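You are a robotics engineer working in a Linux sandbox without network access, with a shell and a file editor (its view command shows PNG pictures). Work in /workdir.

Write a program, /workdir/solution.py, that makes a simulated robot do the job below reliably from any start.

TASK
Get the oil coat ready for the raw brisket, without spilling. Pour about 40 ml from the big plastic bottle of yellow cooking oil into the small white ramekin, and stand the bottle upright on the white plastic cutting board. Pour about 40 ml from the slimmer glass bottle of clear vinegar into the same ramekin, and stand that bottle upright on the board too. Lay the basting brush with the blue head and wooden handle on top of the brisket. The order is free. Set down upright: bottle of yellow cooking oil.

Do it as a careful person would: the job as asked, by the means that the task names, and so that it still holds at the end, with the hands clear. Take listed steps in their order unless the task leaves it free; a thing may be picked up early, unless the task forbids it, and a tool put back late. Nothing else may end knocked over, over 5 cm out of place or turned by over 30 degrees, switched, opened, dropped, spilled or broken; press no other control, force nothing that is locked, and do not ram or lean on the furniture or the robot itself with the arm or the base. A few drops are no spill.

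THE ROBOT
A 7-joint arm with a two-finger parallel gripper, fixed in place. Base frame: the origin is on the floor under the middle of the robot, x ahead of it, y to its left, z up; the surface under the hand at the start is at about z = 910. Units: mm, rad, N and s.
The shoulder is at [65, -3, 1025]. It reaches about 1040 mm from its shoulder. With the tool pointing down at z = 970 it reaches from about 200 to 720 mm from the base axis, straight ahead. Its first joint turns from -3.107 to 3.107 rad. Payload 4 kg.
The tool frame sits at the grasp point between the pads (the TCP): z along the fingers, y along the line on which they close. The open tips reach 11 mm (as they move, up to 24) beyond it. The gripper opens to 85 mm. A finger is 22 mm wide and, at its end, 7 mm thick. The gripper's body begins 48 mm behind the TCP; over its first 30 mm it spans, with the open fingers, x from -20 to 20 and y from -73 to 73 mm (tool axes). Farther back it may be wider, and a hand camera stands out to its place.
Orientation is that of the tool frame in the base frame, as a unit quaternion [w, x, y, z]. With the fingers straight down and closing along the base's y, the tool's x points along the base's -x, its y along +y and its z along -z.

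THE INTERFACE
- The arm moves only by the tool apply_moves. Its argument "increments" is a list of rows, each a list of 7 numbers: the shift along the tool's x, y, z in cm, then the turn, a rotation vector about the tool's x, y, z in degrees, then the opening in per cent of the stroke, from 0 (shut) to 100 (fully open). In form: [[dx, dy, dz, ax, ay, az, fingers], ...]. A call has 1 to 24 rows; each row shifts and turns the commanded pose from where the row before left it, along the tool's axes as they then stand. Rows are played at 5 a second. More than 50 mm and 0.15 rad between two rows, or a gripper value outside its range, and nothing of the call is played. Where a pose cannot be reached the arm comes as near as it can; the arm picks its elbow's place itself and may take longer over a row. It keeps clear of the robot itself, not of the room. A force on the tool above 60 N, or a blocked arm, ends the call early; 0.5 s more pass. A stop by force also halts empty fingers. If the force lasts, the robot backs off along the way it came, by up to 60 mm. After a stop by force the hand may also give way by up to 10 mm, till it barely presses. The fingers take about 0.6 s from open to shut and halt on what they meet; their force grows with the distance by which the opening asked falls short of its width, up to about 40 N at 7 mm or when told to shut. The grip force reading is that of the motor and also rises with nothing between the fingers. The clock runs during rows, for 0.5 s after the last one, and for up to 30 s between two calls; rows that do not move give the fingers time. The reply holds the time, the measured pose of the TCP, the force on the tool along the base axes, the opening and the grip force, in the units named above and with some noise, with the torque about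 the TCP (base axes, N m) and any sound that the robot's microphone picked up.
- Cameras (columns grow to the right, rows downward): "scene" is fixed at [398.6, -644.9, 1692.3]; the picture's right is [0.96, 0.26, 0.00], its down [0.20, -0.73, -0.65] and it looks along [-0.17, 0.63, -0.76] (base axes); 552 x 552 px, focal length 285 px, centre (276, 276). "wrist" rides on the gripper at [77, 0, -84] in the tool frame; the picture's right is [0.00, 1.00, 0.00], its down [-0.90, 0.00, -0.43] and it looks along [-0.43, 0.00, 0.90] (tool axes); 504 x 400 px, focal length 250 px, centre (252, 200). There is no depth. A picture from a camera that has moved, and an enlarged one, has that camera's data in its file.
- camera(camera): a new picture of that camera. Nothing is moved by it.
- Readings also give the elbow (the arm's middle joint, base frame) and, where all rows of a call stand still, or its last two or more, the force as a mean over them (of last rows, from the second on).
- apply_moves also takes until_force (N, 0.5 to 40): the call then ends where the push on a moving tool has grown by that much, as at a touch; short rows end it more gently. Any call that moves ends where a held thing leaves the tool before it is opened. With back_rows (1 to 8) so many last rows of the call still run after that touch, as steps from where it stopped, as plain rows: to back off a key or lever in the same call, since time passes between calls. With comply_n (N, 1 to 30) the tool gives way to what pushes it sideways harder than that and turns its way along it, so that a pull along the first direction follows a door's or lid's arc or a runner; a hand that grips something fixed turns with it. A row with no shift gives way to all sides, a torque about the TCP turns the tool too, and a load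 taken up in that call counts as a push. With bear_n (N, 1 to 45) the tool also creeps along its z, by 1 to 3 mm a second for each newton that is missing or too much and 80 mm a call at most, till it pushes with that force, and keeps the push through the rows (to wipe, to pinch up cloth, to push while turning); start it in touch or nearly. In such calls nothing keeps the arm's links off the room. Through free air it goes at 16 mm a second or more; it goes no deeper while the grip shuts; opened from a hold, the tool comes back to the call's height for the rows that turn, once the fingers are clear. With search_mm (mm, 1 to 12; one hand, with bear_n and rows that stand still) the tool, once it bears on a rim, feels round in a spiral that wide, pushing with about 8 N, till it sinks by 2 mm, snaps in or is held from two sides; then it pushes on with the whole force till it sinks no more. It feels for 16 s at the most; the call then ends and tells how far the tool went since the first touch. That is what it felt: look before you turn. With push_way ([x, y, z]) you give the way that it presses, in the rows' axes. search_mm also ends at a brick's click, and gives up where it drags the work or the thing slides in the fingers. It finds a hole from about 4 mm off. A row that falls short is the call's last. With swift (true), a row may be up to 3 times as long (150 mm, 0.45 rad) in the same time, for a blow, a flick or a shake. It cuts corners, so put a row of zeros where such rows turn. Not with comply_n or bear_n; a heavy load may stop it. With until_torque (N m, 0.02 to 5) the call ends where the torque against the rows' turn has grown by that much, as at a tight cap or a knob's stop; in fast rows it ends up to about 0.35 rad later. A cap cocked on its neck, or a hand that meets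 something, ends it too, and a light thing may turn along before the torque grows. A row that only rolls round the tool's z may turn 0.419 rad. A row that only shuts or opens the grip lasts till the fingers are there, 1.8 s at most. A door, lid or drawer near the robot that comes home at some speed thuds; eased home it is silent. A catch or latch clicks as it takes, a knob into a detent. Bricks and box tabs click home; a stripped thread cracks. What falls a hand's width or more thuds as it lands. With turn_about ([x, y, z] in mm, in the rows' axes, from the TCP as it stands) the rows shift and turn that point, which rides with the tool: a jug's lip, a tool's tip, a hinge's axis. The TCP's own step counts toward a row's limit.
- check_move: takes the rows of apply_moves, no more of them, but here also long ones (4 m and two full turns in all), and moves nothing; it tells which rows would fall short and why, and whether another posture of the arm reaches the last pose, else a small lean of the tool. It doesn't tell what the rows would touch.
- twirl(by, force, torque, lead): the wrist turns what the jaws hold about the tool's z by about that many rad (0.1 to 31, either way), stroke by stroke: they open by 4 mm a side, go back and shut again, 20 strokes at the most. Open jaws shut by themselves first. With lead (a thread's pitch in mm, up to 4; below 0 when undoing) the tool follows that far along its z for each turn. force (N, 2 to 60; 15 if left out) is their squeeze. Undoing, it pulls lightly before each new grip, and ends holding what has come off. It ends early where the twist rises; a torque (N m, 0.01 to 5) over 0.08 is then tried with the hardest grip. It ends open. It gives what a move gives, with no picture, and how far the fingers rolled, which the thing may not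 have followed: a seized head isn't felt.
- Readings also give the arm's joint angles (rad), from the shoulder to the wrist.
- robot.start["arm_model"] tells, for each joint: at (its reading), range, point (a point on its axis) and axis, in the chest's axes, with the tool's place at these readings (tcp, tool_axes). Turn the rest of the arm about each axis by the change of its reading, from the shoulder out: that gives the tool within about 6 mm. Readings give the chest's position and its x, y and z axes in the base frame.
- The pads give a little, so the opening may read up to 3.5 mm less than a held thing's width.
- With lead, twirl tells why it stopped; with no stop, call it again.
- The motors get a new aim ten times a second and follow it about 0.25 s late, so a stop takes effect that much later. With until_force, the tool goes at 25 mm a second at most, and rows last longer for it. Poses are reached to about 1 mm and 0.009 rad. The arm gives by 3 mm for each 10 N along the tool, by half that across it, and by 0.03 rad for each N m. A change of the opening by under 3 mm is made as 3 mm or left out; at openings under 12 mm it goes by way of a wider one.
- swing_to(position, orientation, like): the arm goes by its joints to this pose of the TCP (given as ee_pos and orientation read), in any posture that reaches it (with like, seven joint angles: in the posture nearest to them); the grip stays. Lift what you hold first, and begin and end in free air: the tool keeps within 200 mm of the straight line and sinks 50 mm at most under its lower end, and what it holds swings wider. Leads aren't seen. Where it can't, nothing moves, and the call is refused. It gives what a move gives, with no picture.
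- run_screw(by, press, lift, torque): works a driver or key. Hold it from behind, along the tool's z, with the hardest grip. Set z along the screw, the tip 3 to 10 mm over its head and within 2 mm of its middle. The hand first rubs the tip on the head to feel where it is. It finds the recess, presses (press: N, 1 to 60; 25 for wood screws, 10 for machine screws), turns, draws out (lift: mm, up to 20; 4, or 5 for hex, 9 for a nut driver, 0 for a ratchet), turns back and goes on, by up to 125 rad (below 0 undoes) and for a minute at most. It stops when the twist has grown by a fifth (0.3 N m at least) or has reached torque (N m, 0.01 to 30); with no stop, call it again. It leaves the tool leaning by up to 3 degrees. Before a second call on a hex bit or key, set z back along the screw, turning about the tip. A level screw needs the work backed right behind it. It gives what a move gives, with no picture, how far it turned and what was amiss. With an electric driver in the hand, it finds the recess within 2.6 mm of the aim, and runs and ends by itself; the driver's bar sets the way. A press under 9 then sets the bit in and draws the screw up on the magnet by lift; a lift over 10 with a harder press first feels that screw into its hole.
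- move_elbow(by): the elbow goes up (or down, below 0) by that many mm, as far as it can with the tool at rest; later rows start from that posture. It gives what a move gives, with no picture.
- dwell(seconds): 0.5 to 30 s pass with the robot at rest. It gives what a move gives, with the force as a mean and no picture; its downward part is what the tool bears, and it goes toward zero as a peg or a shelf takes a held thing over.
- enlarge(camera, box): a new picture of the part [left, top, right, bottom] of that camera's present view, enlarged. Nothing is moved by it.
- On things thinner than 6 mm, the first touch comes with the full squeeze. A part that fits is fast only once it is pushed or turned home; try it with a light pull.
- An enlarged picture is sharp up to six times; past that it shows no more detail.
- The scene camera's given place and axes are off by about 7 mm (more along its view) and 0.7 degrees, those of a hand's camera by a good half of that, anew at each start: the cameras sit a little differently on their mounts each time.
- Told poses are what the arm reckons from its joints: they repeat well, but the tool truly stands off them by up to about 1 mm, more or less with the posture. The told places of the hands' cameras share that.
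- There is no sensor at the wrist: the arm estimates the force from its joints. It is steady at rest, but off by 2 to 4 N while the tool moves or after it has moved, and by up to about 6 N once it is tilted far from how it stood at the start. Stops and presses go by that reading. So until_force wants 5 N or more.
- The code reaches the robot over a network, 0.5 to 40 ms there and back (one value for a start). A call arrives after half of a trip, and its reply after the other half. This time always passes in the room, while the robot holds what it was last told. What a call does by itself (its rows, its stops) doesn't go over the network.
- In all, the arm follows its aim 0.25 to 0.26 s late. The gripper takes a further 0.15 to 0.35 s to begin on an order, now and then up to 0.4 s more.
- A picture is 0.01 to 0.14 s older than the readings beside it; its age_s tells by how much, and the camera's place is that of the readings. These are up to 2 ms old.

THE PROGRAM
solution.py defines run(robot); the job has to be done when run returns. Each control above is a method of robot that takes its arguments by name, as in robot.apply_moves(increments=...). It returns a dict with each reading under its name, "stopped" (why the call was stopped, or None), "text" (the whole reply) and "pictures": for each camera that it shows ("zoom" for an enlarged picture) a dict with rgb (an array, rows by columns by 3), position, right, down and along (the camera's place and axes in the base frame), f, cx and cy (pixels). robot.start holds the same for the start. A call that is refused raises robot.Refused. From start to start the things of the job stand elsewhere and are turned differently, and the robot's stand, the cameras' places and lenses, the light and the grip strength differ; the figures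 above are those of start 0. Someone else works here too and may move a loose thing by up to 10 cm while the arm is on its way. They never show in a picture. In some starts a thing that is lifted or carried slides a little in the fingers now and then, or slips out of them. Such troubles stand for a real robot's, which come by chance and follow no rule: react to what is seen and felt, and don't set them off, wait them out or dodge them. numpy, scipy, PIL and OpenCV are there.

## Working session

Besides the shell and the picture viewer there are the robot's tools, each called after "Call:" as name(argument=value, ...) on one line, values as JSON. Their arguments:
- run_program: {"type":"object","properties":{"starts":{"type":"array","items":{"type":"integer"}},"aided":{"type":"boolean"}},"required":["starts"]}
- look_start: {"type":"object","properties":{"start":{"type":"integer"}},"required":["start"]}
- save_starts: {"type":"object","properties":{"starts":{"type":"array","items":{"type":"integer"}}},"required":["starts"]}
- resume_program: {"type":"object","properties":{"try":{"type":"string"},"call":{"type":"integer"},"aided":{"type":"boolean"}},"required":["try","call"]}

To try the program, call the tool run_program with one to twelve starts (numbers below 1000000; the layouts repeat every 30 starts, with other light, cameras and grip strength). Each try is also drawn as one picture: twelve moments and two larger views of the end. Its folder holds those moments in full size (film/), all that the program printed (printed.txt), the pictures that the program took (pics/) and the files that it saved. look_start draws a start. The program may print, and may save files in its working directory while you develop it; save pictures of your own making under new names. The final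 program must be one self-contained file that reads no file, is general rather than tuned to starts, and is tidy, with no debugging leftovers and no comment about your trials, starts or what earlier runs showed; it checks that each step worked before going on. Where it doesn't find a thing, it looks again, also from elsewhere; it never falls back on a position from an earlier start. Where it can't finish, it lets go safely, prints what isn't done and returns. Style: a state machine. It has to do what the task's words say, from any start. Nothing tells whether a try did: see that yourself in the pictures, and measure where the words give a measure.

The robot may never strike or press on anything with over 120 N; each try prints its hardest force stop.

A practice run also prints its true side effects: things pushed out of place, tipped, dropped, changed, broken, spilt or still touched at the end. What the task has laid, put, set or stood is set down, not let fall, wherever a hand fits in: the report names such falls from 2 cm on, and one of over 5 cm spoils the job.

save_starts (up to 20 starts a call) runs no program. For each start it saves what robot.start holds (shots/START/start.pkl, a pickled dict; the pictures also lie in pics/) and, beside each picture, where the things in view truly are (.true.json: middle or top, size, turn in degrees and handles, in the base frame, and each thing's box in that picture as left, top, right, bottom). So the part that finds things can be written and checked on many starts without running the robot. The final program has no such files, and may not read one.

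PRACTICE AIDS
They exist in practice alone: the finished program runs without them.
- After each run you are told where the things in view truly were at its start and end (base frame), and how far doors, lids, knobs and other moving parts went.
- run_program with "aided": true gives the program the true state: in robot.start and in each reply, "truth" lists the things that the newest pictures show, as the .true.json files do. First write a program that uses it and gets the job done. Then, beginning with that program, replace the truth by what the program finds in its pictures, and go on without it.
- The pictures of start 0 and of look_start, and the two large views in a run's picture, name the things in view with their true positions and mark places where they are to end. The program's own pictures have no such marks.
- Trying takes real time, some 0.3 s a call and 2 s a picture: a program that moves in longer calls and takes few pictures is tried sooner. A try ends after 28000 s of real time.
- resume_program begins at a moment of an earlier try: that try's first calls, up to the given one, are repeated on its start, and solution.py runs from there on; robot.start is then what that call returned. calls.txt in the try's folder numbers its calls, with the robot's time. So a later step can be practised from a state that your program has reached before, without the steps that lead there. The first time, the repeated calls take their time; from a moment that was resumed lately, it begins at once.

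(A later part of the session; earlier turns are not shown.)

```bash
cd /workdir && cat src/a_head.py src/b_plan.py
```

```text
"""Pours oil and vinegar into the ramekin, stands both bottles on the board and lays the brush on the brisket.

All lengths are mm in the base frame, and all angles are rad unless a name says otherwise.
"""
import time
from collections import Counter
from contextlib import contextmanager
from dataclasses import dataclass
from enum import Enum, auto
from itertools import product

import cv2
import numpy as np
from scipy import ndimage, optimize
from scipy.sparse import csgraph
from scipy.spatial.transform import Rotation

COUNTER = 910.0
UP = np.array([0.0, 0.0, 1.0])
STROKE = 85.0
BACK_OFF = 95.0             # of the TCP from a bottle before it closes in
TIP_REACH = 23.0            # of nearly shut fingers beyond the TCP
WRIST_CAMERA = np.array([77.0, 0.0, -84.0])     # in the tool frame

BOARD_SIZE, BOARD_THICKNESS = np.array([380.0, 260.0]), 11.0
RAMEKIN_RADIUS, RAMEKIN_HEIGHT = 44.5, 46.0
RAMEKIN_FLOOR, RAMEKIN_BORE, ML_PER_MM = 7.3, 37.5, 4.3
BRUSH_LENGTH = 206.0
BRUSH_HEAD, BRUSH_HANDLE = np.array([54, 32, 74]), np.array([150, 14, -29])     # length, width, place along the brush
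DOSE_ML = 40.0


@dataclass(frozen=True)
class Bottle:
    """The shape of a bottle, and how it is held and tipped. Heights count from its foot, tilts are degrees."""
    name: str
    height: float
    tiers: tuple            # (radius, top) of the stacked cylinders that enclose it
    ring_height: float      # the coloured ring on its neck
    ring_size: tuple        # its radius and width
    neck_width: float
    grip_height: float
    grip_width: float
    grip_short: float       # the TCP stops this far short of its axis
    come_down: float        # the open fingers pass this much above the grip
    hinges: tuple           # how far below the TCP it turns in the fingers: sideways, and to and fro
    sag: float              # how far it may hang back in the fingers when tipped
    ready_tilt: float       # safe anywhere
    dry_tilt: float         # from here on it may pour
    usual_tilt: float
    last_tilt: float
    tilt_steps: tuple       # till it runs, and while it runs
    run_on: tuple           # what still comes after the order to tip back: ml, and seconds' worth of the flow
    pitches: tuple          # (downward pitch of the pouring hand, its cost)

    def spheres(self):
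        """Spheres (height, y, z, radius) that fill it."""
        radius = self.tiers[0][0]
        spheres = [(8, y, z, 8) for y, z, _ in circle((0, 0), radius - 8, 0, 10)]
        for height in np.arange(radius, self.height, 30.0):
            size = next(r for r, top in self.tiers if top - r / 2 > height or top == self.height)
            spheres.append((height, 0, 0, size))
        return np.array(spheres, float)


OIL = Bottle(name="oil", height=286.0, tiers=((54, 205), (43, 235), (30, 260), (18, 286)), ring_height=274.0,
             ring_size=(15.5, 4.5), neck_width=29.0, grip_height=210.0, grip_width=82.0, grip_short=3.0,
             come_down=36.0, hinges=(30.0, 11.0), sag=8.0, ready_tilt=65.0, dry_tilt=89.0, usual_tilt=97.0,
             last_tilt=116.0, tilt_steps=(0.65, 0.3), run_on=(2.5, 0.35),
             pitches=((0, 0.0), (8, 1.0), (18, 3.0), (30, 6.0)))
VINEGAR = Bottle(name="vinegar", height=233.0, tiers=((33, 155), (25, 180), (16, 233)), ring_height=217.0,
                 ring_size=(15.5, 7.0), neck_width=26.0, grip_height=127.0, grip_width=65.0, grip_short=-2.0,
                 come_down=0.0, hinges=(0.0, 0.0), sag=1.0, ready_tilt=52.0, dry_tilt=74.0, usual_tilt=84.0,
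                 last_tilt=102.0, tilt_steps=(0.5, 0.25), run_on=(0.0, 0.25),
                 pitches=((13, 0.0), (21, 1.5), (30, 4.0)))


class Trouble(Exception):
    """A step did not work out."""


# ---------------------------------------------------------------- geometry

def unit(v):
    return np.asarray(v, float) / np.linalg.norm(v)


def wrap(angle, period=2 * np.pi):
    return (angle + period / 2) % period - period / 2


def heading(azimuth):
    return np.stack([np.cos(azimuth), np.sin(azimuth), np.zeros_like(azimuth, dtype=float)], -1)


def turn(axis, angle):
    """Rotation matrices about one coordinate axis (0, 1 or 2)."""
    angle = np.asarray(angle, float)
    i, j = (axis + 1) % 3, (axis + 2) % 3
    out = np.zeros(angle.shape + (3, 3))
    out[..., axis, axis] = 1
    out[..., i, i] = out[..., j, j] = np.cos(angle)
    out[..., j, i], out[..., i, j] = np.sin(angle), -np.sin(angle)
    return out


def hand_axes(azimuth, pitch=0.0, roll=0.0):
    """The tool pointing along an azimuth with its camera on top, pitched down, then rolled about the fingers."""
    level = np.array([[0.0, 0.0, 1.0], [0.0, -1.0, 0.0], [1.0, 0.0, 0.0]])
    return turn(2, azimuth) @ turn(1, pitch) @ level @ turn(2, roll)


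def circle(centre, radius, z, count=48):
    return np.array([centre[0], centre[1], z]) + radius * heading(np.arange(count) * 2 * np.pi / count)


def segment_distance(points, a, b):
    along = b - a
    share = np.clip(((points - a) * along).sum(-1) / (along * along).sum(-1), 0, 1)
    return np.linalg.norm(points - a - share[..., None] * along, axis=-1)


def meeting_point(sights, z):
    """The point nearest to lines of sight (origin, direction), with a slight pull toward a height."""
    pulls = [(z * UP, 0.15 * np.outer(UP, UP))] + [(origin, np.eye(3) - np.outer(way, way)) for origin, way in sights]
    return np.linalg.solve(sum(pull for _, pull in pulls), sum(pull @ origin for origin, pull in pulls))


def on_board(board, places, margin=0.0):
    local = (places - board[:2]) @ turn(2, board[2])[:2, :2]
    return np.all(np.abs(local) < BOARD_SIZE / 2 - margin, axis=-1)
# ---------------------------------------------------------------- the robot's shape and the room

class Kinematics:
    """The arm as shoulder, elbow and wrist; its inverse keeps the elbow up."""

    def __init__(self, start):
        model = start["arm_model"]
        points = np.array(model["point"] + [model["tcp"]]) + start["chest position"]
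        self.shoulder = np.array([points[0, 0], points[0, 1], points[1, 2]])
        self.upper, self.fore, self.hand = np.linalg.norm(points[[3, 5, 7]] - points[[1, 3, 5]], axis=1)
        self.low, self.high = np.array(model["range"]).T

    def forward(self, q):
        """TCP, tool axes and elbow for rows of joint angles."""
        upper = turn(2, q[:, 0]) @ turn(1, q[:, 1])
        fore = upper @ turn(2, -q[:, 2]) @ turn(1, q[:, 3])
        axes = fore @ turn(2, -q[:, 4]) @ turn(1, q[:, 5]) @ turn(2, np.pi - q[:, 6])
        elbow = self.shoulder + self.upper * upper[:, :, 2]
        return elbow + self.fore * fore[:, :, 2] + self.hand * axes[:, :, 2], axes, elbow

    def inverse(self, tcp, axes, bend):
        """Joint angles for poses, with the wrist bent down (1) or up (-1). Out of reach gives a straight elbow."""
        reach = tcp - self.hand * axes[:, :, 2] - self.shoulder
        span = np.linalg.norm(reach, axis=1)
        q = np.zeros((len(reach), 7))
        q[:, 0] = np.arctan2(reach[:, 1], reach[:, 0])
        cosine = (span ** 2 - self.upper ** 2 - self.fore ** 2) / (2 * self.upper * self.fore)
        q[:, 3] = np.arccos(np.clip(cosine, -1, 1))
        q[:, 1] = np.arccos(reach[:, 2] / span) - np.arctan2(self.fore * np.sin(q[:, 3]),
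                                                             self.upper + self.fore * np.cos(q[:, 3]))
        rest = (turn(2, q[:, 0]) @ turn(1, q[:, 1] + q[:, 3])).transpose(0, 2, 1) @ axes @ turn(2, np.pi)
        q[:, 5] = bend * np.arccos(np.clip(rest[:, 2, 2], -1, 1))
        q[:, 4] = -np.arctan2(bend * rest[:, 1, 2], bend * rest[:, 0, 2])
        q[:, 6] = -np.arctan2(bend * rest[:, 2, 1], -bend * rest[:, 2, 0])
        return q

    def slack(self, q):
        """How far the nearest joint is from its end, or the elbow from being stretched."""
        return np.minimum(np.minimum(q - self.low, self.high - q).min(1), q[:, 3] - 0.25)


def hand_spheres(gap):
    """Spheres (x, y, z, radius; tool frame) round the wrist, the gripper and its cameras."""
    half = gap / 2
    spheres = [(0, 0, z, 46) for z in (-310, -265, -220, -175, -130)] + [(0, 0, -88, 40), (77, 0, -92, 27)]
    for side in (-1, 1):
        spheres += [(58, side * 25, -160, 28), (0, side * (36 + half / 5), -72, 28),
                    (0, side * (20 + half * 0.8), -38, 19), (0, side * (half + 6), -12, 14),
                    (0, side * (half + 3), 12 - half / 4, 12)]
    return np.array(spheres, float)


def raised(state, height):
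    return state + [0, 0, height, 0, 0, 0]


def advanced(state, distance):
    return state + [*(distance * heading(state[3])), 0, 0, 0]


def standing(hold, foot, azimuth):
    """The hand state in which the held bottle stands straight with its foot at a place."""
    angles = azimuth, *hold.upright()
    return np.array([*(foot - hand_axes(*angles) @ hold.point(0)), *angles])


class SideHold:
    """A bottle held from the side by a level hand. It may slide and turn in the fingers; its ring shows how."""
    OPEN_GAP = STROKE

    def __init__(self, bottle):
        self.bottle, self.width, self.come_down, self.bend = bottle, bottle.grip_width, bottle.come_down, -1
        self.ring = np.array([bottle.ring_height - bottle.grip_height, 0.0, bottle.grip_short])     # in the tool frame
        self.bias = np.zeros(3)     # how far off the camera saw the ring while the bottle still stood
        self.view = None            # the picture in which the ring was last placed
        self.alike = 1.0            # how like that one a later picture was in which the ring could not be placed

    def axis(self, ring=None):
        """Up the bottle, in the tool frame."""
        x, y, z = self.ring if ring is None else ring
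        return unit([1.0, y / (x + self.bottle.hinges[0]), (z - self.bottle.grip_short) / (x + self.bottle.hinges[1])])

    def upright(self, ring=None):
        """The hand's pitch and roll at which the bottle stands straight."""
        x, y, z = self.axis(ring)
        return -np.arcsin(z), -np.arctan2(y, x)

    def frame(self, ring=None):
        """The bottle's axes in the tool frame, x up the bottle."""
        return hand_axes(0.0, *self.upright(ring)).T @ hand_axes(0.0)

    def point(self, height):
        return self.ring + (height - self.bottle.ring_height) * self.axis()

    def sag(self):
        """How much further it may yet hang back."""
        return max(0.02, np.radians(self.bottle.sag) - abs(self.axis()[1]))

    def spheres(self):
        """Spheres round the hand and the bottle, wherever it may yet sag."""
        spheres = self.bottle.spheres()
        spheres[:, :3] = self.point(0) + spheres[:, :3] @ self.frame().T
        sag = np.outer(np.minimum(spheres[:, 0], 0), [0, self.sag(), 0, 0])
        return np.vstack([hand_spheres(self.width), spheres + sag, spheres - sag])

    def approach(self, foot, azimuth):
        """Hand states: a look from above, the stand-off, halfway, round the bottle, and down to the grip."""
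        bottle = self.bottle
        grip = advanced(np.array([*(foot + bottle.grip_height * UP), azimuth, 0.0, 0.0]), -bottle.grip_short)
        over = raised(grip, self.come_down)
        look = raised(advanced(grip, -BACK_OFF), bottle.height + 40 - bottle.grip_height)
        return np.array([look, advanced(over, -BACK_OFF), advanced(over, -BACK_OFF / 2), over, grip])


class NeckHold:
    """A bottle that hangs by its ring from a hand that slants down. It can be moved so, but not poured from."""
    OPEN_GAP = 70.0
    RING = np.array([-4.0, 0.0, 13.0])      # in the tool frame
    SLANTS = (45, 1), (58, 1), (25, -1)     # pitch in degrees, and the wrist's bend

    def __init__(self, bottle, pitch_deg, bend):
        self.pitch, self.bend = np.radians(pitch_deg), bend
        self.bottle, self.width, self.come_down = bottle, bottle.neck_width, 0.0

    def upright(self):
        return self.pitch, 0.0

    def point(self, height):
        return self.RING + (height - self.bottle.ring_height) * hand_axes(0.0, self.pitch)[2]

    def spheres(self):
        spheres = self.bottle.spheres()
        spheres[:, :3] = self.point(0) + spheres[:, 2::-1] @ hand_axes(0.0, self.pitch)
        return np.vstack([hand_spheres(self.OPEN_GAP), spheres])

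    def approach(self, foot, azimuth):
        """Hand states: a first look, a closer one, and round the neck."""
        grip = standing(self, foot, azimuth)
        return np.array([raised(advanced(grip, -110.0), 30.0), raised(advanced(grip, -50.0), 10.0), grip])


class Room:
    """What the arm has to keep clear of: the counter, a height map of the clutter, and the job's things."""
    CELL = 10.0
    CORNER = np.array([-400.0, -900.0, COUNTER])
    SHAPE = (150, 200, 52)
    MAST = np.array([[-58.0, 168.0, 700.0], [-50.0, 168.0, 1800.0]])
    HEAD = np.array([[-20.0, 168.0, 1520.0], [-20.0, 168.0, 1700.0]])

    def __init__(self, kinematics):
        self.kin = kinematics
        self.things = {}
        self.set_clutter(np.zeros(self.SHAPE[:2]))

    def set_clutter(self, heights):
        self.heights = heights
        solid = np.arange(self.SHAPE[2]) * self.CELL < np.maximum(heights + self.CELL / 2, 1)[:, :, None]
        self.field = ndimage.distance_transform_edt(~solid).astype(np.float32) * self.CELL

    def set_thing(self, name, foot, tiers):
        self.things[name] = [(foot[0], foot[1], radius, foot[2] + top) for radius, top in tiers]

    @contextmanager
    def supposing(self, name, foot, tiers):
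        """For a while, a thing stands elsewhere, or with no foot is gone."""
        things = self.things
        self.things = {key: value for key, value in things.items() if key != name}
        if foot is not None:
            self.set_thing(name, foot, tiers)
        yield
        self.things = things

    def distance(self, points, without=()):
        index = np.moveaxis((points - self.CORNER) / self.CELL, -1, 0)
        out = ndimage.map_coordinates(self.field, index, order=1, mode="nearest")
        for name, tiers in self.things.items():
            if name not in without:
                off = np.hypot(points[..., 0] - tiers[0][0], points[..., 1] - tiers[0][1])
                for _, _, radius, top in tiers:
                    out = np.minimum(out, np.hypot(np.maximum(off - radius, 0), np.maximum(points[..., 2] - top, 0)))
        return out

    def clearance(self, q, spheres, without=()):
        """The least gap round the arm and the given tool spheres in each posture; negative at a joint's end."""
        kin = self.kin
        tcp, axes, elbow = kin.forward(q)
        wrist = tcp - kin.hand * axes[:, :, 2]
        share = np.linspace(0.15, 1, 6)[None, :, None]
        links = np.concatenate([kin.shoulder + share * (elbow - kin.shoulder)[:, None],
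                                elbow[:, None] + share * (wrist - elbow)[:, None]], 1)
        tool = tcp[:, None] + spheres[:, :3] @ axes.transpose(0, 2, 1)
        points = np.concatenate([links, tool], 1)
        radii = np.concatenate([np.full(links.shape[1], 48.0), spheres[:, 3]])
< truncated lines 325-342 >
... legs over the vias that keeps the margin, or as much of it as its ends allow."""
    ends = clearance(np.array([start, goal]))
    nodes = np.vstack([start, goal, vias[clearance(vias) > margin + 5]])
    cost = np.linalg.norm((nodes[:, None] - nodes[None]) * scale, axis=2) + 40.0
    checked = set()
    for _ in range(400):
        _, before = csgraph.dijkstra(cost, indices=0, return_predecessors=True)
        if before[1] < 0:
            return None
        chain = [1]
        while chain[-1] != 0:
            chain.append(before[chain[-1]])
        for leg in zip(chain, chain[1:]):
            if leg in checked:
                continue
            states = between(nodes[leg[0]], nodes[leg[1]], scale)
            near = [end - 2 + 0.1 * np.maximum(np.linalg.norm((states - node) * scale, axis=1) - 30, 0)
                    for end, node in zip(ends, nodes)]
            if np.any(clearance(states) < np.minimum(margin, np.minimum(*near))):
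                cost[leg] = cost[leg[::-1]] = np.inf
                break
            checked.add(leg)
        else:
            return nodes[chain[::-1]]
    return None


def varied(costs, places, apart, count):
    """Indices of up to so many of the cheapest options, no two of them at about the same place."""
    costs, places = np.array(costs, float), np.reshape(places, (len(costs), -1))
    for _ in range(count):
        if np.any(costs < np.inf):
            index = costs.argmin()
            yield index
            costs[np.linalg.norm(places - places[index], axis=1) < apart] = np.inf


def poses_of(states):
    """TCPs and tool axes for rows of hand states (x, y, z, azimuth, pitch, roll)."""
    return states[:, :3], hand_axes(*states[:, 3:].T)


@dataclass
class Pour:
    """A way of tipping a bottle over the ramekin by rolling the hand."""
    THROW = 10.0            # how far the stream lands beyond the lip
    hold: SideHold
    target: np.ndarray      # the ramekin's middle
    azimuth: float
    pitch: float
    side: int
    height: float           # of the TCP over the counter

    def angles(self, tilts_deg):
        """The hand's azimuth, pitch and roll for the bottle's tilts. It pitches late, as the liquid runs forward."""
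        bottle, (x, y, z) = self.hold.bottle, self.hold.axis()
        pitch = self.pitch * np.interp(tilts_deg, (bottle.ready_tilt, bottle.dry_tilt), (0.0, 1.0))
        roll = np.arccos((np.cos(np.radians(tilts_deg)) + z * np.sin(pitch)) / (np.hypot(x, y) * np.cos(pitch)))
        return np.column_stack(np.broadcast_arrays(self.azimuth, pitch, self.side * roll - np.arctan2(y, x)))

    def states(self, tilts_deg):
        """Hand states for the bottle's tilts.

        The TCP stays put, but rises to keep foot and wrist off the counter, and to let the camera see over the rim.
        """
        hold, bottle = self.hold, self.hold.bottle
        angles = self.angles(np.r_[bottle.usual_tilt, tilts_deg])
        axes = hand_axes(*angles.T)
        x, y, _ = self.target - axes[0] @ hold.point(bottle.height) - self.THROW * unit(axes[0] @ hold.axis())
        girth = bottle.tiers[0][0] + bottle.grip_height * hold.sag()
        hang = girth * np.sin(np.radians(tilts_deg)) - axes[1:, 2] @ hold.point(0)
        clear = self.height + np.maximum(hang - 75, 200 * (np.sin(self.pitch) - np.sin(angles[1:, 1])))
        camera = axes[1:] @ WRIST_CAMERA
        away = np.linalg.norm([x, y] + camera[:, :2] - self.target[:2], axis=1)
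        z = COUNTER + np.maximum(clear, RAMEKIN_HEIGHT + 0.75 * (away - 30) - camera[:, 2])
        return np.column_stack([np.full(len(z), x), np.full(len(z), y), z, angles[1:]])

    def way_in(self, beyond=()):
        """Hand states from a little above the ready tilt down to the dry tilt, and on to any tilts beyond it."""
        bottle = self.hold.bottle
        states = self.states(np.r_[bottle.ready_tilt, np.linspace(bottle.ready_tilt, bottle.dry_tilt, 4), beyond])
        states[0, 2] += 25.0
        return states

    def entry(self):
        return self.way_in()[0]


class Planner:
    """Chooses grips, pours and standing places, and the routes between them."""
    JOINT_SCALE = np.array([600.0, 600.0, 400.0, 500.0, 250.0, 300.0, 100.0])
    STATE_SCALE = np.array([1.0, 1.0, 1.0, 250.0, 300.0, 250.0])
    AZIMUTHS = np.radians(np.arange(-150.0, 200.0, 5.0))
    EASY = 4.0              # the cost up to which a grip or a pour has ample room
    LIFT = 30.0
    RISE = 60.0
    HOVER = 130.0

    def __init__(self, kinematics, room):
        self.kin, self.room = kinematics, room
        self.random = np.random.default_rng(0)
        self.slides = Counter()

    def joints(self, states, hold):
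        return self.kin.inverse(*poses_of(np.atleast_2d(states)), hold.bend)

    def clearance(self, states, hold, spheres):
        """Clearance of hand states at a bottle, which also shun the wrist's singular, straight posture."""
        q = self.joints(states.reshape(-1, 6), hold)
        gap = np.minimum(self.room.clearance(q, spheres, [hold.bottle.name]), 400 * (np.abs(q[:, 5]) - 0.1))
        return gap.reshape(states.shape[:-1])

    def swing_route(self, start, goal, spheres, without=()):
        """Postures to swing through."""
        for margin, count in ((35.0, 0), (35.0, 150), (20.0, 250), (10.0, 400)):
            blend = self.random.uniform(0, 1, (count, 1)).round() * 0.8 + self.random.uniform(0, 0.2, (count, 1))
            vias = start + blend * (goal - start) + self.random.normal(0, 0.3, (count, 7)) * [1, 1, 0.2, 1, 1, 1.5, 0.5]
            vias[:, [1, 3]] -= self.random.uniform(0, 0.45, (count, 2))
            route = find_route(start, goal, np.vstack([vias, goal]), lambda q: self.room.clearance(q, spheres, without),
                               self.JOINT_SCALE, margin)
            if route is not None:
                return route
        return None

    def carry_route(self, start, goal, hold):
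        """Hand states that bring a bottle from start to goal, tipped no further than at either end."""
        spheres = hold.spheres()
        corners = [raised(np.r_[end[:4], tipped[4:]], height)
                   for end, tipped, height in product((start, goal), (start, goal), (40, 90, 160, 240))]
        for margin, count in ((25.0, 0), (25.0, 300), (20.0, 600), (12.0, 900)):
            vias = start + self.random.uniform(0, 1, (count, 1)) * (goal - start)
            vias[:, 4:] = start[4:] + self.random.uniform(-0.3, 1.3, (count, 1)).clip(0, 1) * (goal - start)[4:]
            scatter = self.random.normal(0, 1, (count, 4)) * [90, 90, 0, 0.45]
            vias[:, :4] += scatter * self.random.uniform(0, 1.4, (count, 1))
            vias[:, 2] += self.random.uniform(0, 1, count) ** 2 * count / 2.5
            route = find_route(start, goal, np.vstack([vias, corners]),
                               lambda states: self.clearance(states, hold, spheres), self.STATE_SCALE, margin)
            if route is not None:
                return route
        return None

    def grip_clearance(self, hold, foot):
        """For each azimuth, the room for the open hand to come to a standing bottle and lift it."""
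        states = np.array([hold.approach(foot, azimuth) for azimuth in self.AZIMUTHS])
        states = np.concatenate([states, (states[:, :1] + states[:, 1:2]) / 2, raised(states[:, -1:], self.RISE)], 1)
        return self.clearance(states, hold, hand_spheres(hold.OPEN_GAP)).min(1)

    def pour_clearance(self, pours):
        hold = pours[0].hold
        states = np.array([pour.way_in(hold.bottle.usual_tilt + np.array([-4, 2, 8])) for pour in pours])
        return self.clearance(states, hold, hold.spheres()).min(1)

    def pours(self, hold, target, sides=(-1, 1)):
        """(cost, pour) for the ways of pouring that have room.

        A higher hand pitches more, to keep the ramekin in sight. Pitch costs more once the bottle has slid.
        """
        found = []
        for pitch_deg, pitch_cost in hold.bottle.pitches:
            pours = [Pour(hold, target, azimuth, np.radians(pitch_deg + (height - 100) / 3), side, height)
                     for azimuth, side, height in product(self.AZIMUTHS, sides, (100.0, 112.0, 124.0))]
            pitch_cost += self.slides[hold.bottle] * pitch_deg / 15
            found += [(30 / (gap - 2) + (pour.height - 100) / 12 + pitch_cost, pour)
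                      for pour, gap in zip(pours, self.pour_clearance(pours)) if gap > 6]
        return found

    def travel(self, hold, states, others):
        """Costs for going from each of some hand states to each of others."""
        return 0.6 * np.abs(self.joints(states, hold)[:, None] - self.joints(others, hold))[..., [0, 4]].sum(-1)

    def pour_route(self, start, hold, pours):
        """The best of the (cost, pour) options that can be reached from a hand state, and the route to it."""
        if pours:
            entries = np.array([pour.entry() for _, pour in pours])
            costs = self.travel(hold, start, entries)[0] + [cost for cost, _ in pours]
            for index in varied(costs, entries[:, 3:], 0.4, 5):
                route = self.carry_route(start, entries[index], hold)
                if route is not None:
                    return pours[index][1], route
        return None, None

    def grip(self, hold, foot, faces, most_cost, onward):
        """The azimuth to take a bottle from, or None: with room round the hand, square to flat faces, and a way on.

        onward is the ramekin's foot for a side hold, and the spots to stand the bottle on for a neck hold.
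        """
        gaps = self.grip_clearance(hold, foot)
        lifted = np.array([raised(hold.approach(foot, azimuth)[-1], self.LIFT) for azimuth in self.AZIMUTHS])
        costs = np.where(gaps > max(7, 48 / most_cost), 48 / np.maximum(gaps, 1), np.inf)
        if faces is not None:
            askew = np.abs(wrap(self.AZIMUTHS - faces, np.pi / 2))
            costs += np.where(askew < 0.2, (askew / 0.12) ** 2, np.inf)
        if isinstance(hold, NeckHold):
            costs += 0.3 * np.abs(self.joints(lifted, hold)[:, 4])
        else:
            onward = [(cost, pour) for cost, pour in self.pours(hold, onward) if cost < most_cost]
            if not onward:
                return None
            entries = np.array([pour.entry() for _, pour in onward])
            costs += (self.travel(hold, lifted, entries) + [cost for cost, _ in onward]).min(1)
        route = self.stand_route if isinstance(hold, NeckHold) else self.pour_route
        for index in varied(costs, self.AZIMUTHS, 0.3, 4):
            if route(lifted[index], hold, onward)[1] is not None:
                return self.AZIMUTHS[index]
        return None

    def stand_route(self, start, hold, spots):
        """The best of the (cost, foot) spots with room for a level hand round the bottle, and the route to over it."""
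        costs, goals = [], []
        square = np.abs(wrap(self.AZIMUTHS[:, None] - self.AZIMUTHS, np.pi / 2)) < 0.01
        for cost, foot in spots:
            gaps = self.grip_clearance(SideHold(hold.bottle), foot)
            if isinstance(hold, NeckHold):
                gaps = (square * gaps).max(1)
            states = np.array([standing(hold, foot + self.LIFT * UP, azimuth) for azimuth in self.AZIMUTHS])
            fits = np.min([gaps, self.grip_clearance(hold, foot), self.clearance(states, hold, hold.spheres())], 0) > 12
            costs.extend(np.where(fits, cost + 60 / np.maximum(gaps, 1) + self.travel(hold, start, states)[0], np.inf))
            goals.extend(states)
        for index in varied(costs, goals * self.STATE_SCALE, 120.0, 6):
            route = self.carry_route(start, goals[index], hold)
            if route is not None:
                return spots[index // len(self.AZIMUTHS)][1], route
        return None, None

    def hover(self, tcp, axes, share=1.0):
        """A pose some share of the hovering height above another. Far out, the hand leans back to reach it."""
        outward = (tcp - self.kin.shoulder) * [1, 1, 0]
        lean = share * np.interp(np.linalg.norm(outward), (560, 680), (0.0, 0.3))
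        axes = Rotation.from_rotvec(lean * unit(np.cross(outward, UP))).as_matrix() @ axes
        return tcp - share * self.HOVER * axes[:, 2], axes

    def top_joints(self, tcp, axes):
        """Postures, with the wrist bent down, on the way from hovering over a pose to the pose itself."""
        tcps, all_axes = zip(*[self.hover(tcp, axes, share) for share in np.linspace(1, 0, 5)])
        return self.kin.inverse(np.array(tcps), np.array(all_axes), 1)

    def top_cost(self, tcp, axes):
        """A cost for coming down to a pose with the finger tips near a surface."""
        spheres = hand_spheres(STROKE / 2)
        joints = self.top_joints(tcp, axes)
        gap = self.room.clearance(joints, spheres[spheres[:, 2] < -50]).min()
        return 40 / gap if gap > 8 and np.ptp(joints, axis=0).max() < 1 else np.inf

    def brush_grip(self, brush, support, board):
        """The TCP and tool axes that take the brush by its handle, leaning no more than the reach demands."""
        options = []
        for along, flip, pitch_deg, lean_deg in product((-20, -5, -40, -60), (0, np.pi),
                                                        (90, 84, 96, 75, 105, 60, 120, 48), (0, -5, 5, -12, 12)):
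            pitch, lean = np.radians([pitch_deg, lean_deg])
            axes = turn(2, brush[2] + flip) @ turn(0, lean) @ hand_axes(0.0, pitch)
            tips = np.array([*brush[:2], support]) + along * heading(brush[2])
            dip = 11 * abs(axes[2, 0]) + 16 * abs(axes[2, 1])
            tcp = tips + dip * UP - TIP_REACH * axes[:, 2]
            corners = tips + np.array(list(product((-16, 16), (-28, 28), (0,)))) @ turn(2, brush[2]).T
            astride = np.any(on_board(board, corners[:, :2]) != on_board(board, tips[:2]))
            cost = abs(along + 20) / 40 + abs(pitch_deg - 90) / 7 + abs(lean_deg) / 2.5 + 5 * astride
            options.append((cost + self.top_cost(tcp, axes), tcp, axes))
        cost, tcp, axes = min(options, key=lambda option: option[0])
        return (tcp, axes) if cost < np.inf else None

    def brush_lay(self, grip, brush, support, brisket, top, joints):
        """The TCP and tool axes that put the brush in the same grip on the middle of the brisket, best along it."""
        options = []
        for flip, askew in product((0, np.pi), np.radians([0, -15, 15, -30, 30, -50, 50, 90])):
            spin = turn(2, brisket[2] + flip + askew - brush[2])
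            tcp, axes = [*brisket[:2], top] + spin @ (grip[0] - [*brush[:2], support]), spin @ grip[1]
            winding = 0.2 * np.abs(self.top_joints(tcp, axes)[0] - joints).max()
            options.append((3 * askew ** 2 + winding + self.top_cost(tcp, axes), tcp, axes))
        cost, tcp, axes = min(options, key=lambda option: option[0])
        return (tcp, axes) if cost < np.inf else None
```

```bash
cd /workdir && sed -n 188,215p src/b_plan.py; cat src/c_arm.py src/d_view.py
```

```text
        share = np.linspace(0.15, 1, 6)[None, :, None]
        links = np.concatenate([kin.shoulder + share * (elbow - kin.shoulder)[:, None],
                                elbow[:, None] + share * (wrist - elbow)[:, None]], 1)
        tool = tcp[:, None] + spheres[:, :3] @ axes.transpose(0, 2, 1)
        points = np.concatenate([links, tool], 1)
        radii = np.concatenate([np.full(links.shape[1], 48.0), spheres[:, 3]])
        gap = np.minimum(self.distance(points, without), segment_distance(points, *self.MAST) - 32)
        gap = (np.minimum(gap, segment_distance(points, *self.HEAD) - 95) - radii).min(1)
        own = np.minimum(segment_distance(tool, kin.shoulder - 300 * UP, kin.shoulder),
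                         segment_distance(tool, kin.shoulder, elbow[:, None]))
        gap = np.minimum(gap, (own - 52 - spheres[:, 3]).min(1))
        return np.minimum(gap, 400 * (kin.slack(q) - 0.05))


# ---------------------------------------------------------------- planning

def between(a, b, scale, step=15.0):
    """States on the straight line from a to b, about a step apart."""
    count = max(2, int(np.linalg.norm((b - a) * scale) / step) + 2)
    return a + np.linspace(0, 1, count)[:, None] * (b - a)


def find_route(start, goal, vias, clearance, scale, margin):
    """The shortest chain of straight legs over the vias that keeps the margin, or as much of it as its ends allow."""
    ends = clearance(np.array([start, goal]))
    nodes = np.vstack([start, goal, vias[clearance(vias) > margin + 5]])
    cost = np.linalg.norm((nodes[:, None] - nodes[None]) * scale, axis=2) + 40.0
    checked = set()
# ---------------------------------------------------------------- moving

class Lost(Trouble):
    """The held thing has left the fingers."""


class Slid(Trouble):
    """The held bottle sits badly in the fingers."""


class Arm:
    """Sends moves to the robot, keeps the commanded pose, and raises Trouble where a move does not arrive."""

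    def __init__(self, robot, kinematics):
        self.robot, self.kin = robot, kinematics
        self.opening = 100.0
        self.note(robot.start)
        self.aim = self.tcp, self.axes

    def note(self, reply):
        self.time, self.gap = reply["t"], reply["finger_gap"]
        self.tcp, self.joints = np.array(reply["ee_pos"], float), np.array(reply["joint angles"], float)
        self.axes = Rotation.from_quat(np.roll(reply["orientation"], -1)).as_matrix()
        self.force = np.array(reply.get("mean force", reply["force"]), float)
        return reply

    def state(self):
        """The commanded pose as a hand state, its azimuth unwound as the first joint is."""
        tcp, axes = self.aim
        azimuth = self.joints[0] + wrap(np.arctan2(axes[1, 2], axes[0, 2]) - self.joints[0])
        return np.array([*tcp, azimuth, -np.arcsin(axes[2, 2]), np.arctan2(-axes[2, 1], axes[2, 0])])

    def play(self, poses, **options):
        """One row to each pose. Tells whether a touch that was asked for has ended the move."""
        rows, (tcp, axes) = [], self.aim
        for next_tcp, next_axes in poses:
            spin = Rotation.from_matrix(axes.T @ next_axes).as_rotvec(degrees=True)
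            rows.append([*map(float, axes.T @ (next_tcp - tcp) / 10), *map(float, spin), self.opening])
            tcp, axes = next_tcp, next_axes
        reply = self.note(self.robot.apply_moves(increments=rows, **options))
        short = any("out of reach" in key for key in reply)
        self.aim = (self.tcp, self.axes) if reply["stopped"] or short else (tcp, axes)
        self.check(reply["stopped"], touch_wanted="until_force" in options)
        if short:
            raise Trouble("a pose was out of reach")
        return bool(reply["stopped"])

    @staticmethod
    def check(stopped, touch_wanted=False):
        if stopped and "left the tool" in stopped:
            raise Lost("the held thing left the fingers")
        if stopped and not touch_wanted:
            raise Trouble(f"a move was stopped: {stopped}")

    def glide(self, states, step=25.0, **options):
        """Along a chain of hand states, easing in and out."""
        length = np.r_[0, np.cumsum(np.linalg.norm(np.diff(states, axis=0) * Planner.STATE_SCALE, axis=1) + 1e-6)]
        calls = int(length[-1] / (20 * step)) + 1
        count = int(length[-1] / calls / step) + (3 if length[-1] > step else 1)
        speed = np.minimum(1, np.minimum(np.arange(count) + 1, count - np.arange(count)) / 2.5)
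        for call in range(calls):
            at = length[-1] * (call + np.cumsum(speed) / speed.sum()) / calls
            path = np.column_stack([np.interp(at, length, column) for column in states.T])
            if self.play(zip(*poses_of(path)), **options):
                return True
        return False

    def line(self, tcp, axes, step=20.0, **options):
        """Straight to a pose."""
        start, start_axes = self.aim
        spin = Rotation.from_matrix(start_axes.T @ axes).as_rotvec()
        count = int(max(np.linalg.norm(tcp - start) / step, np.linalg.norm(spin) / 0.1)) + 1
        poses = [(start + share * (tcp - start), start_axes @ Rotation.from_rotvec(share * spin).as_matrix())
                 for share in np.arange(1, count + 1) / count]
        return any(self.play(poses[first:first + 24], **options) for first in range(0, count, 24))

    def shift(self, by, step=20.0, **options):
        return self.line(self.aim[0] + by, self.aim[1], step, **options)

    def touch(self, expected, beyond, force, step=1.6):
        """Slowly to a place and beyond it; tells whether a touch came. An early one counts only if it comes again."""
        axes, before = self.aim[1], np.full(3, np.inf)
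        while self.line(expected + beyond, axes, step, until_force=force):
            left = np.linalg.norm(expected + beyond - self.tcp) - np.linalg.norm(beyond)
            if left < 4 or np.linalg.norm(self.tcp - before) < 2:
                return True
            before = self.tcp
        return False

    def swing(self, joints):
        """To a posture, by the joints; in halves where the robot will not go there at once."""
        tcp, axes, _ = self.kin.forward(joints[None])
        orientation = np.roll(Rotation.from_matrix(axes[0]).as_quat(), 1)
        try:
            reply = self.robot.swing_to(position=tcp[0].tolist(), orientation=orientation.tolist(),
                                        like=joints.tolist())
        except self.robot.Refused:
            if np.abs(joints - self.joints).max() < 0.4:
                raise Trouble("a swing was refused") from None
            self.swing((self.joints + joints) / 2)
            return self.swing(joints)
        self.note(reply)
        self.aim = (self.tcp, self.axes) if reply["stopped"] else (tcp[0], axes[0])
        self.check(reply["stopped"])

    def fingers(self, opening):
        self.opening = float(opening)
        self.play([self.aim] * 3)

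    def rest(self, seconds):
        self.note(self.robot.dwell(seconds=seconds))
# ---------------------------------------------------------------- pictures

class View:
    """A picture with its camera. The mount is a correction (shift, rotation vector) in the camera's own axes."""

    def __init__(self, picture, mount=np.zeros(6), balance=np.ones(3)):
        self.picture = picture
        self.rgb = (np.asarray(picture["rgb"]) * balance).astype(np.float32)
        self.size = np.array(self.rgb.shape[1::-1])
        self.f, self.centre = picture["f"], np.array([picture["cx"], picture["cy"]])
        self.valid = np.ones(self.rgb.shape[:2], np.float32)
        self.set_mount(mount)

    def set_mount(self, mount):
        told = np.array([self.picture[key] for key in ("right", "down", "along")], float)
        self.position = self.picture["position"] + mount[:3] @ told
        self.axes = Rotation.from_rotvec(mount[3:]).as_matrix() @ told

    def depth(self, points):
        return (points - self.position) @ self.axes[2]

    def project(self, points):
        local = (points - self.position) @ self.axes.T
        return self.centre + self.f * local[..., :2] / np.maximum(local[..., 2:], 1e-3)

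    def rays(self, pixels):
        flat = (pixels - self.centre) / self.f
        return flat @ self.axes[:2] + self.axes[2]

    def on_plane(self, pixels, z):
        rays = self.rays(pixels)
        return self.position + rays * ((z - self.position[2]) / rays[..., 2:])

    def homography(self, z):
        """Maps (x, y, 1) on a level plane to array indices (column, row, 1) in the picture."""
        lens = np.array([[self.f, 0, self.centre[0] - 0.5], [0, self.f, self.centre[1] - 0.5], [0, 0, 1]])
        return lens @ self.axes @ np.column_stack([np.eye(3)[:, :2], z * UP - self.position])

    def sample(self, image, pixels):
        """An image's values at a grid of pixels; NaN outside the picture and on the fingers."""
        at = np.clip(pixels - 0.5, -9999, 9999).astype(np.float32)
        values = cv2.remap(image, at, None, cv2.INTER_LINEAR, borderMode=cv2.BORDER_REPLICATE)
        values[cv2.remap(self.valid, at, None, cv2.INTER_LINEAR) < 0.99] = np.nan
        return values


def outline_edges(view, image, points, reach):
    """Where the image drops across the outline of a convex shape: (model points as blends, normals, found pixels)."""
    pixels, front = view.project(points), np.flatnonzero(view.depth(points) > 12)
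    hull = front[cv2.convexHull(pixels[front].astype(np.float32), returnPoints=False)[:, 0]]
    ends = np.column_stack([hull, np.roll(hull, -1)])
    sides = pixels[ends[:, 1]] - pixels[ends[:, 0]]
    lengths = np.linalg.norm(sides, axis=1) + 1e-9
    run = np.cumsum(lengths)
    at = np.linspace(0, run[-1], int(min(run[-1], 6000)), endpoint=False)
    side = np.searchsorted(run, at)
    share = 1 - (run[side] - at) / lengths[side]
    places = pixels[ends[side, 0]] + share[:, None] * sides[side]
    inside = np.flatnonzero(np.all((places > 0) & (places < view.size), axis=1))
    chosen = np.r_[0, inside[::len(inside) // 160 + 1]]
    at, side, share = at[chosen], side[chosen], share[chosen]
    blend = np.zeros((len(at), len(points)))
    blend[np.arange(len(at)), ends[side, 0]], blend[np.arange(len(at)), ends[side, 1]] = 1 - share, share
    normals = sides[side, ::-1] * [1, -1] / lengths[side, None]
    scale = view.f / view.depth(blend @ points)
    offsets = np.maximum(reach * scale, 2.5)[:, None] * np.linspace(-1, 1, 41)
    grid = (blend @ pixels)[:, None] + offsets[..., None] * normals[:, None]
    drop = -ndimage.gaussian_filter1d(view.sample(image, grid), 1.5, axis=1, order=1, mode="nearest")
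    seen = np.isfinite(drop[:, 20])
    drop = np.nan_to_num(drop)
    best = drop.argmax(1)
    height = drop.max(1) * 4 * np.maximum(1, 1 / (offsets[:, 1] - offsets[:, 0]) / 1.5)
    peak = np.maximum(drop - 0.6 * drop.max(1, keepdims=True), 0) * (np.abs(np.arange(41) - best[:, None]) <= 5) + 1e-12
    found = (grid * peak[..., None]).sum(1) / peak.sum(1)[:, None]
    return blend[seen], (normals / scale[:, None])[seen], found[seen], height[seen]


def fit_outlines(model, guess, spread, reaches, contrast):
    """Adjusts a model till the outlines of its convex shapes lie on the images' edges.

    model(params) gives a list of (view, image, the shape's points). Returns the parameters, and the share
    of the visible outlines along which an edge agrees.
    """
    params, agree = np.array(guess, float), 0.0
    for reach in reaches:
        edges, visible = {}, 0
        for index, (view, image, points) in enumerate(model(params)):
            if view.depth(points.mean(0)) > 30:
                *parts, height = outline_edges(view, image, points, reach)
                visible += len(height)
                if np.any(height > contrast):
                    edges[index] = [part[height > contrast] for part in parts]
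        if sum(len(blend) for blend, _, _ in edges.values()) < 20:
            return params, 0.0

        def misses(trial):
            sights = model(trial)
            return np.concatenate([((blend @ sights[index][0].project(sights[index][2]) - found) * normals).sum(1)
                                   for index, (blend, normals, found) in edges.items()])

        def cost(trial):
            miss = misses(trial) / (0.1 * reach + 0.2)
            return np.r_[np.sign(miss) * np.sqrt(np.log1p(miss ** 2)), (trial - guess) / spread]

        params = optimize.least_squares(cost, params, x_scale=spread, max_nfev=15).x
        agree = (np.abs(misses(params)) < 0.5 * reach).sum() / visible
    return params, agree
```

```bash
cd /workdir && sed -n 1,300p src/f_job.py
```

```text
# ---------------------------------------------------------------- the job

class State(Enum):
    SURVEY = auto()
    CHOOSE = auto()
    GRASP = auto()
    POUR = auto()
    STAND = auto()
    PICK_BRUSH = auto()
    LAY_BRUSH = auto()
    RECOVER = auto()
    FINISH = auto()


def survey_states(shoulder, round_number):
    """Hand states on two arcs from which the wrist camera overlooks the counter; each round stands a little aside."""
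    aside = round_number % 3
    arcs = []
    for radius, z, pitch, azimuths, skew in ((350, 1390, 41, np.linspace(75, -90, 12), 40),
                                             (380, 1370, 60, np.linspace(-45, 45, 8), np.linspace(-30, 20, 8))):
        azimuths = azimuths - 5 * aside
        xy = shoulder[:2] + (radius + 10 * aside) * heading(np.radians(azimuths))[:, :2]
        arcs.append(np.column_stack(np.broadcast_arrays(*xy.T, z - 8 * aside, *np.radians(
            np.broadcast_arrays(azimuths + skew, pitch, 0)))))
    return np.vstack(arcs)


class Job:
    """The state machine. Each state does one step, checks it and names the next state; Trouble leads to RECOVER."""
    MOST_TROUBLES = 12
    MOST_ATTEMPTS = 5

    def __init__(self, robot):
        self.robot = robot
        self.kin = Kinematics(robot.start)
        self.room = Room(self.kin)
        self.planner = Planner(self.kin, self.room)
        self.arm = Arm(robot, self.kin)
        self.mount, self.balance = np.zeros(6), np.ones(3)
        self.views, self.surveys, self.fresh, self.mapped = [], 0, False, False
        self.board = self.ramekin = self.brisket = self.brush = self.faces = None
        self.feet, self.poured, self.brush_laid = {}, {OIL: 0.0, VINEGAR: 0.0}, False
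        self.level, self.base = 0.0, {OIL: 0.0}
        self.plan, self.hold, self.brush_held = None, None, None
        self.troubles, self.attempts, self.in_doubt = 0, Counter(), False

    def run(self):
        steps = {State.SURVEY: self.survey, State.CHOOSE: self.choose, State.GRASP: self.grasp, State.POUR: self.pour,
                 State.STAND: self.stand, State.PICK_BRUSH: self.pick_brush, State.LAY_BRUSH: self.lay_brush,
                 State.RECOVER: self.recover}
        state = State.SURVEY
        while state is not State.FINISH:
            try:
                state = steps[state]()
            except (Trouble, self.robot.Refused) as trouble:
                print(f"{state.name}: {trouble}")
                self.troubles, self.in_doubt = self.troubles + 1, True
                if isinstance(trouble, Lost):
                    self.hold, self.brush_held, self.attempts["set down"] = None, None, 0
                if isinstance(trouble, Slid) and state is State.POUR:
                    self.planner.slides[self.hold.bottle] += 1
                state = State.RECOVER if self.troubles < self.MOST_TROUBLES + 8 else State.FINISH
        self.finish()

    # ------------------------------------------------------------ helpers

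    def look(self):
        return View(self.robot.camera(camera="wrist")["pictures"]["wrist"], self.mount, self.balance)

    def swing(self, joints, spheres):
        route = self.planner.swing_route(self.arm.joints, joints, spheres)
        if route is None:
            raise Trouble("no free way for the arm")
        for posture in route[1:]:
            self.arm.swing(posture)

    def move(self, *states, **options):
        return self.arm.glide(np.vstack([self.arm.state(), *states]), **options)

    def place_bottle(self, bottle, foot):
        self.feet[bottle] = foot
        self.room.set_thing(bottle.name, foot, bottle.tiers)

    def place_ramekin(self, foot):
        self.ramekin = foot
        self.room.set_thing("ramekin", foot, [(RAMEKIN_RADIUS, RAMEKIN_HEIGHT)])

    def support(self, place):
        return COUNTER + BOARD_THICKNESS * on_board(self.board, place[:2])

    def needs_pour(self, bottle):
        return self.poured[bottle] < DOSE_ML - 4.5

    def stands_on_board(self, bottle):
        return bottle in self.feet and on_board(self.board, self.feet[bottle][:2], bottle.tiers[0][0] - 10)

    def open_work(self):
        work = [f"pour the {bottle.name}" for bottle in (OIL, VINEGAR) if self.needs_pour(bottle)]
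        work += [f"stand the {bottle.name} on the board"
                 for bottle in (OIL, VINEGAR) if not self.stands_on_board(bottle)]
        return work + ["lay the brush on the brisket"] * (not self.brush_laid)

    # ------------------------------------------------------------ looking round and choosing

    def survey(self):
        """Looks over the counter and finds the things anew."""
        if not self.surveys:
            self.arm.shift(max(0, COUNTER + 352 - self.arm.tcp[2]) * UP, step=30)
            near = np.linalg.norm(Chart([], Room.CELL).places() - self.kin.shoulder[:2], axis=-1) < 200
            self.room.set_clutter(np.where(near, 0.0, 330.0))
        states = survey_states(self.kin.shoulder, self.surveys)
        self.surveys += 1
        postures = self.kin.inverse(*poses_of(states), 1)
        self.swing(postures[0], hand_spheres(STROKE))
        pictures = [self.look().picture]
        for posture in postures[1:]:
            self.arm.swing(posture)
            pictures.append(self.look().picture)
        self.balance = white_balance([hide_fingers(View(picture)) for picture in pictures])
        self.views = [hide_fingers(View(picture, self.mount, self.balance)) for picture in pictures]
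        self.find_things()
        self.fresh, self.mapped, self.in_doubt = True, False, False
        return State.CHOOSE

    def find_things(self):
        views = self.views
        (board, board_score), (ramekin, ramekin_score) = find_board(views), find_ramekin(views)
        if board_score < 0.35 or ramekin_score < 0.25:
            raise Trouble("the board or the ramekin is not in sight")
        self.mount, self.board, ramekin, agree = calibrate(views, board, ramekin)
        if agree < 0.5:
            raise Trouble("the outlines of the board and the ramekin are not clear")
        self.room.things = {}
        self.place_ramekin(np.array([*ramekin, COUNTER]))
        self.find_bottles()
        self.find_meat_and_brush()

    def find_bottles(self):
        """A faint find counts where the bottle stood last: the other one may hide a part of it."""
        before, self.feet = self.feet, {}
        for bottle, find, least in ((VINEGAR, find_vinegar, 0.15), (OIL, find_oil, 0.22)):
            foot, score = find(self.views, self.board)
            if score > least:
                if bottle is OIL:
                    foot, self.faces = fit_oil(self.views, foot)
                self.place_bottle(bottle, foot)
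            elif score > least / 3 and bottle in before and np.linalg.norm(foot - before[bottle]) < 25:
                self.place_bottle(bottle, before[bottle])

    def find_meat_and_brush(self):
        """The brisket's height is measured once, as the brush may later lie on it."""
        yaws = np.radians(np.arange(0, 360, 4))
        brush, score = find_brush(Chart(self.views, 3.0), 10.0, yaws)
        self.brush, self.brush_laid = (brush, self.support(brush)) if score > 0.25 else None, False
        brisket, sure = find_brisket(self.views)
        top = None if sure < 0.4 else self.brisket[1] if self.brisket else surface_height(self.views, brisket)
        self.brisket = None if top is None else (brisket, top)
        if self.brisket:
            brush, on_top = find_brush(Chart(self.views, 2.0, brisket[:2] - 260, (520, 520)), top - COUNTER + 8, yaws)
            self.brush_laid = on_top > 0.2 and np.linalg.norm(brush[:2] - brisket[:2]) < 70
            if on_top > max(score, 0.25):
                self.brush = brush, top

    def grip(self, hold, most_cost):
        """The azimuth from which a bottle can be taken in a hold, to pour from it or to move it; or None."""
        bottle = hold.bottle
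        if bottle not in self.feet or self.attempts[bottle] >= self.MOST_ATTEMPTS:
            return None
        onward = self.spots(bottle) if isinstance(hold, NeckHold) else self.ramekin
        return self.planner.grip(hold, self.feet[bottle], self.faces if bottle is OIL else None, most_cost, onward)

    def bottle_choices(self):
        """(hold, most cost) in order of preference: pour with ample room, else first make room by moving a bottle."""
        moving = [VINEGAR, OIL]
        bottle = next((bottle for bottle in (OIL, VINEGAR) if self.needs_pour(bottle)), None)
        if bottle is not None:
            yield SideHold(bottle), Planner.EASY
            other = VINEGAR if bottle is OIL else OIL
            with self.room.supposing(other.name, None, None):
                moving = [bottle, other] if self.grip(SideHold(bottle), Planner.EASY) is None else [other, bottle]
        necks = [NeckHold(each, *slant) for each in moving for slant in NeckHold.SLANTS]
        yield from [(hold, Planner.EASY) for hold in necks if not self.stands_on_board(hold.bottle)]
        if bottle is not None:
            yield SideHold(bottle), np.inf
            yield from [(hold, Planner.EASY) for hold in necks]

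    def choose(self):
        """Picks the next step that has room: the oil, the vinegar, then the brush."""
        if self.fresh and not self.open_work() or self.troubles >= self.MOST_TROUBLES:
            return State.FINISH
        if not self.mapped:
            self.room.set_clutter(map_clutter(self.views, self.room.things, self.board, self.kin.shoulder))
            self.mapped = True
        if len(self.feet) == 2 or self.troubles > 1:
            for hold, most_cost in self.bottle_choices():
                azimuth = self.grip(hold, most_cost)
                if azimuth is not None:
                    self.plan = hold, azimuth
                    return State.GRASP
            if not (self.brush_laid or self.brush is None or self.brisket is None
                    or self.attempts["brush"] >= self.MOST_ATTEMPTS):
                return State.PICK_BRUSH
        if not self.fresh:
            return State.SURVEY
        self.attempts["look again"] += 1
        if self.attempts["look again"] > 3:
            return State.FINISH
        raise Trouble("something is not in sight or cannot be got at")

    # ------------------------------------------------------------ the bottles

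    def sight_bottle(self, bottle, foot, from_above):
        """A line on which the foot of a standing bottle lies, going by its ring; it must be about where it was."""
        centre, upright = foot + bottle.ring_height * UP, hand_axes(self.arm.state()[3])
        view = hide_fingers(self.look()) if from_above else self.look()
        ring, _ = find_ring(view, bottle, centre, upright, UP if from_above else upright[:, 2], 30.0)
        if ring is None or np.linalg.norm(ring - centre) > 22:
            raise Trouble(f"the {bottle.name} does not stand where it was expected")
        return view.position - bottle.ring_height * UP, unit(ring - view.position)

    def ring_in_hand(self, view):
        """Where the held bottle's ring now is in the tool frame."""
        hold, arm = self.hold, self.arm
        if arm.gap < 10:
            raise Lost(f"the {hold.bottle.name} has left the fingers")
        likeness, cover = ring_likeness(view, hold, arm.tcp, arm.axes)
        if likeness < min(0.75, hold.alike - 0.08):
            ring = find_held_ring(view, hold, arm.tcp, arm.axes)
            if ring is not None:
                hold.view, hold.alike = view, 1.0
                return ring
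            hold.alike = likeness
        if cover < 0.33:
            raise Slid(f"the {hold.bottle.name}'s neck is not where it should be in the hand")
        return hold.ring

    def check_hold(self, view=None):
        """Follows the held bottle by its ring, and objects when it has slid or leans too far."""
        hold = self.hold
        if isinstance(hold, SideHold):
            hold.ring = self.ring_in_hand(view or self.look())
            if np.any(np.abs(hold.upright()) > np.radians([15, 18])):
                raise Slid(f"the {hold.bottle.name} leans in the fingers")
        if self.arm.gap < hold.width - 14:
            raise (Lost if self.arm.gap < 10 else Slid)(f"the {hold.bottle.name} has slid in the fingers")

    def grasp(self):
        """Comes to a bottle, looking at each stage, grips it and lifts it."""
        (hold, azimuth), arm = self.plan, self.arm
        bottle, sideways = hold.bottle, isinstance(hold, SideHold)
        self.attempts[bottle] += 1
        self.fresh, foot = False, self.feet[bottle]
        if bottle is OIL:
            azimuth -= np.clip(wrap(azimuth - self.faces, np.pi / 2), -0.045, 0.045)
        self.swing(self.planner.joints(hold.approach(foot, azimuth)[0], hold)[0], hand_spheres(STROKE))
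        sights, support = [], foot[2]
        for stage in range(1, 4 if sideways else 3):
            sights.append(self.sight_bottle(bottle, foot, from_above=stage == 1 or not sideways))
            foot = meeting_point(sights, support)
            arm.opening = 100 * hold.OPEN_GAP / STROKE
            self.move(hold.approach(foot, azimuth)[stage], step=18)
        self.place_bottle(bottle, np.array([*foot[:2], support]))
        if hold.come_down:
            arm.touch(arm.aim[0] - hold.come_down * UP, -7 * UP, 6, step=3)
        arm.fingers(0)
        if abs(arm.gap - hold.width) > 6:
            raise Trouble(f"the fingers did not close well on the {bottle.name}")
        if sideways:
            hold.ring[0] = lever = foot[2] + bottle.ring_height - arm.tcp[2]
            hold.view = self.look()
            ring = find_held_ring(hold.view, hold, arm.tcp, arm.axes)
            if ring is not None and np.linalg.norm(ring - hold.ring) < 11:
                hold.bias = ring - hold.ring
        self.hold = hold
        arm.shift(Planner.LIFT * UP, step=8)
        try:
            self.check_hold()
            if sideways and hold.ring[0] < lever - 12:
                raise Slid(f"the {bottle.name} did not come up with the hand")
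        except Slid:
            self.touch_down(Planner.LIFT - 10)
            self.hold = None
            raise
        return State.POUR if sideways else State.STAND

    def aim(self, view, reaches, most_shift):
        """Finds the ramekin's foot, as this view has it, close to where it was."""
        foot, agree = fit_ramekin(view, self.ramekin, reaches)
        if agree < 0.5 or np.linalg.norm((foot - self.ramekin)[:2]) > most_shift:
            raise Trouble("the ramekin is not where it was expected")
        return foot

    def bring_over(self, sides=(-1, 1)):
        """Carries the bottle to where a pour with room begins, and gives that pour."""
        pours = self.planner.pours(self.hold, self.ramekin, sides)
        pour, route = self.planner.pour_route(self.arm.state(), self.hold, pours)
        if pour is None:
            raise Trouble(f"no room to pour the {self.hold.bottle.name}")
        self.arm.glide(route)
        self.check_hold()
```

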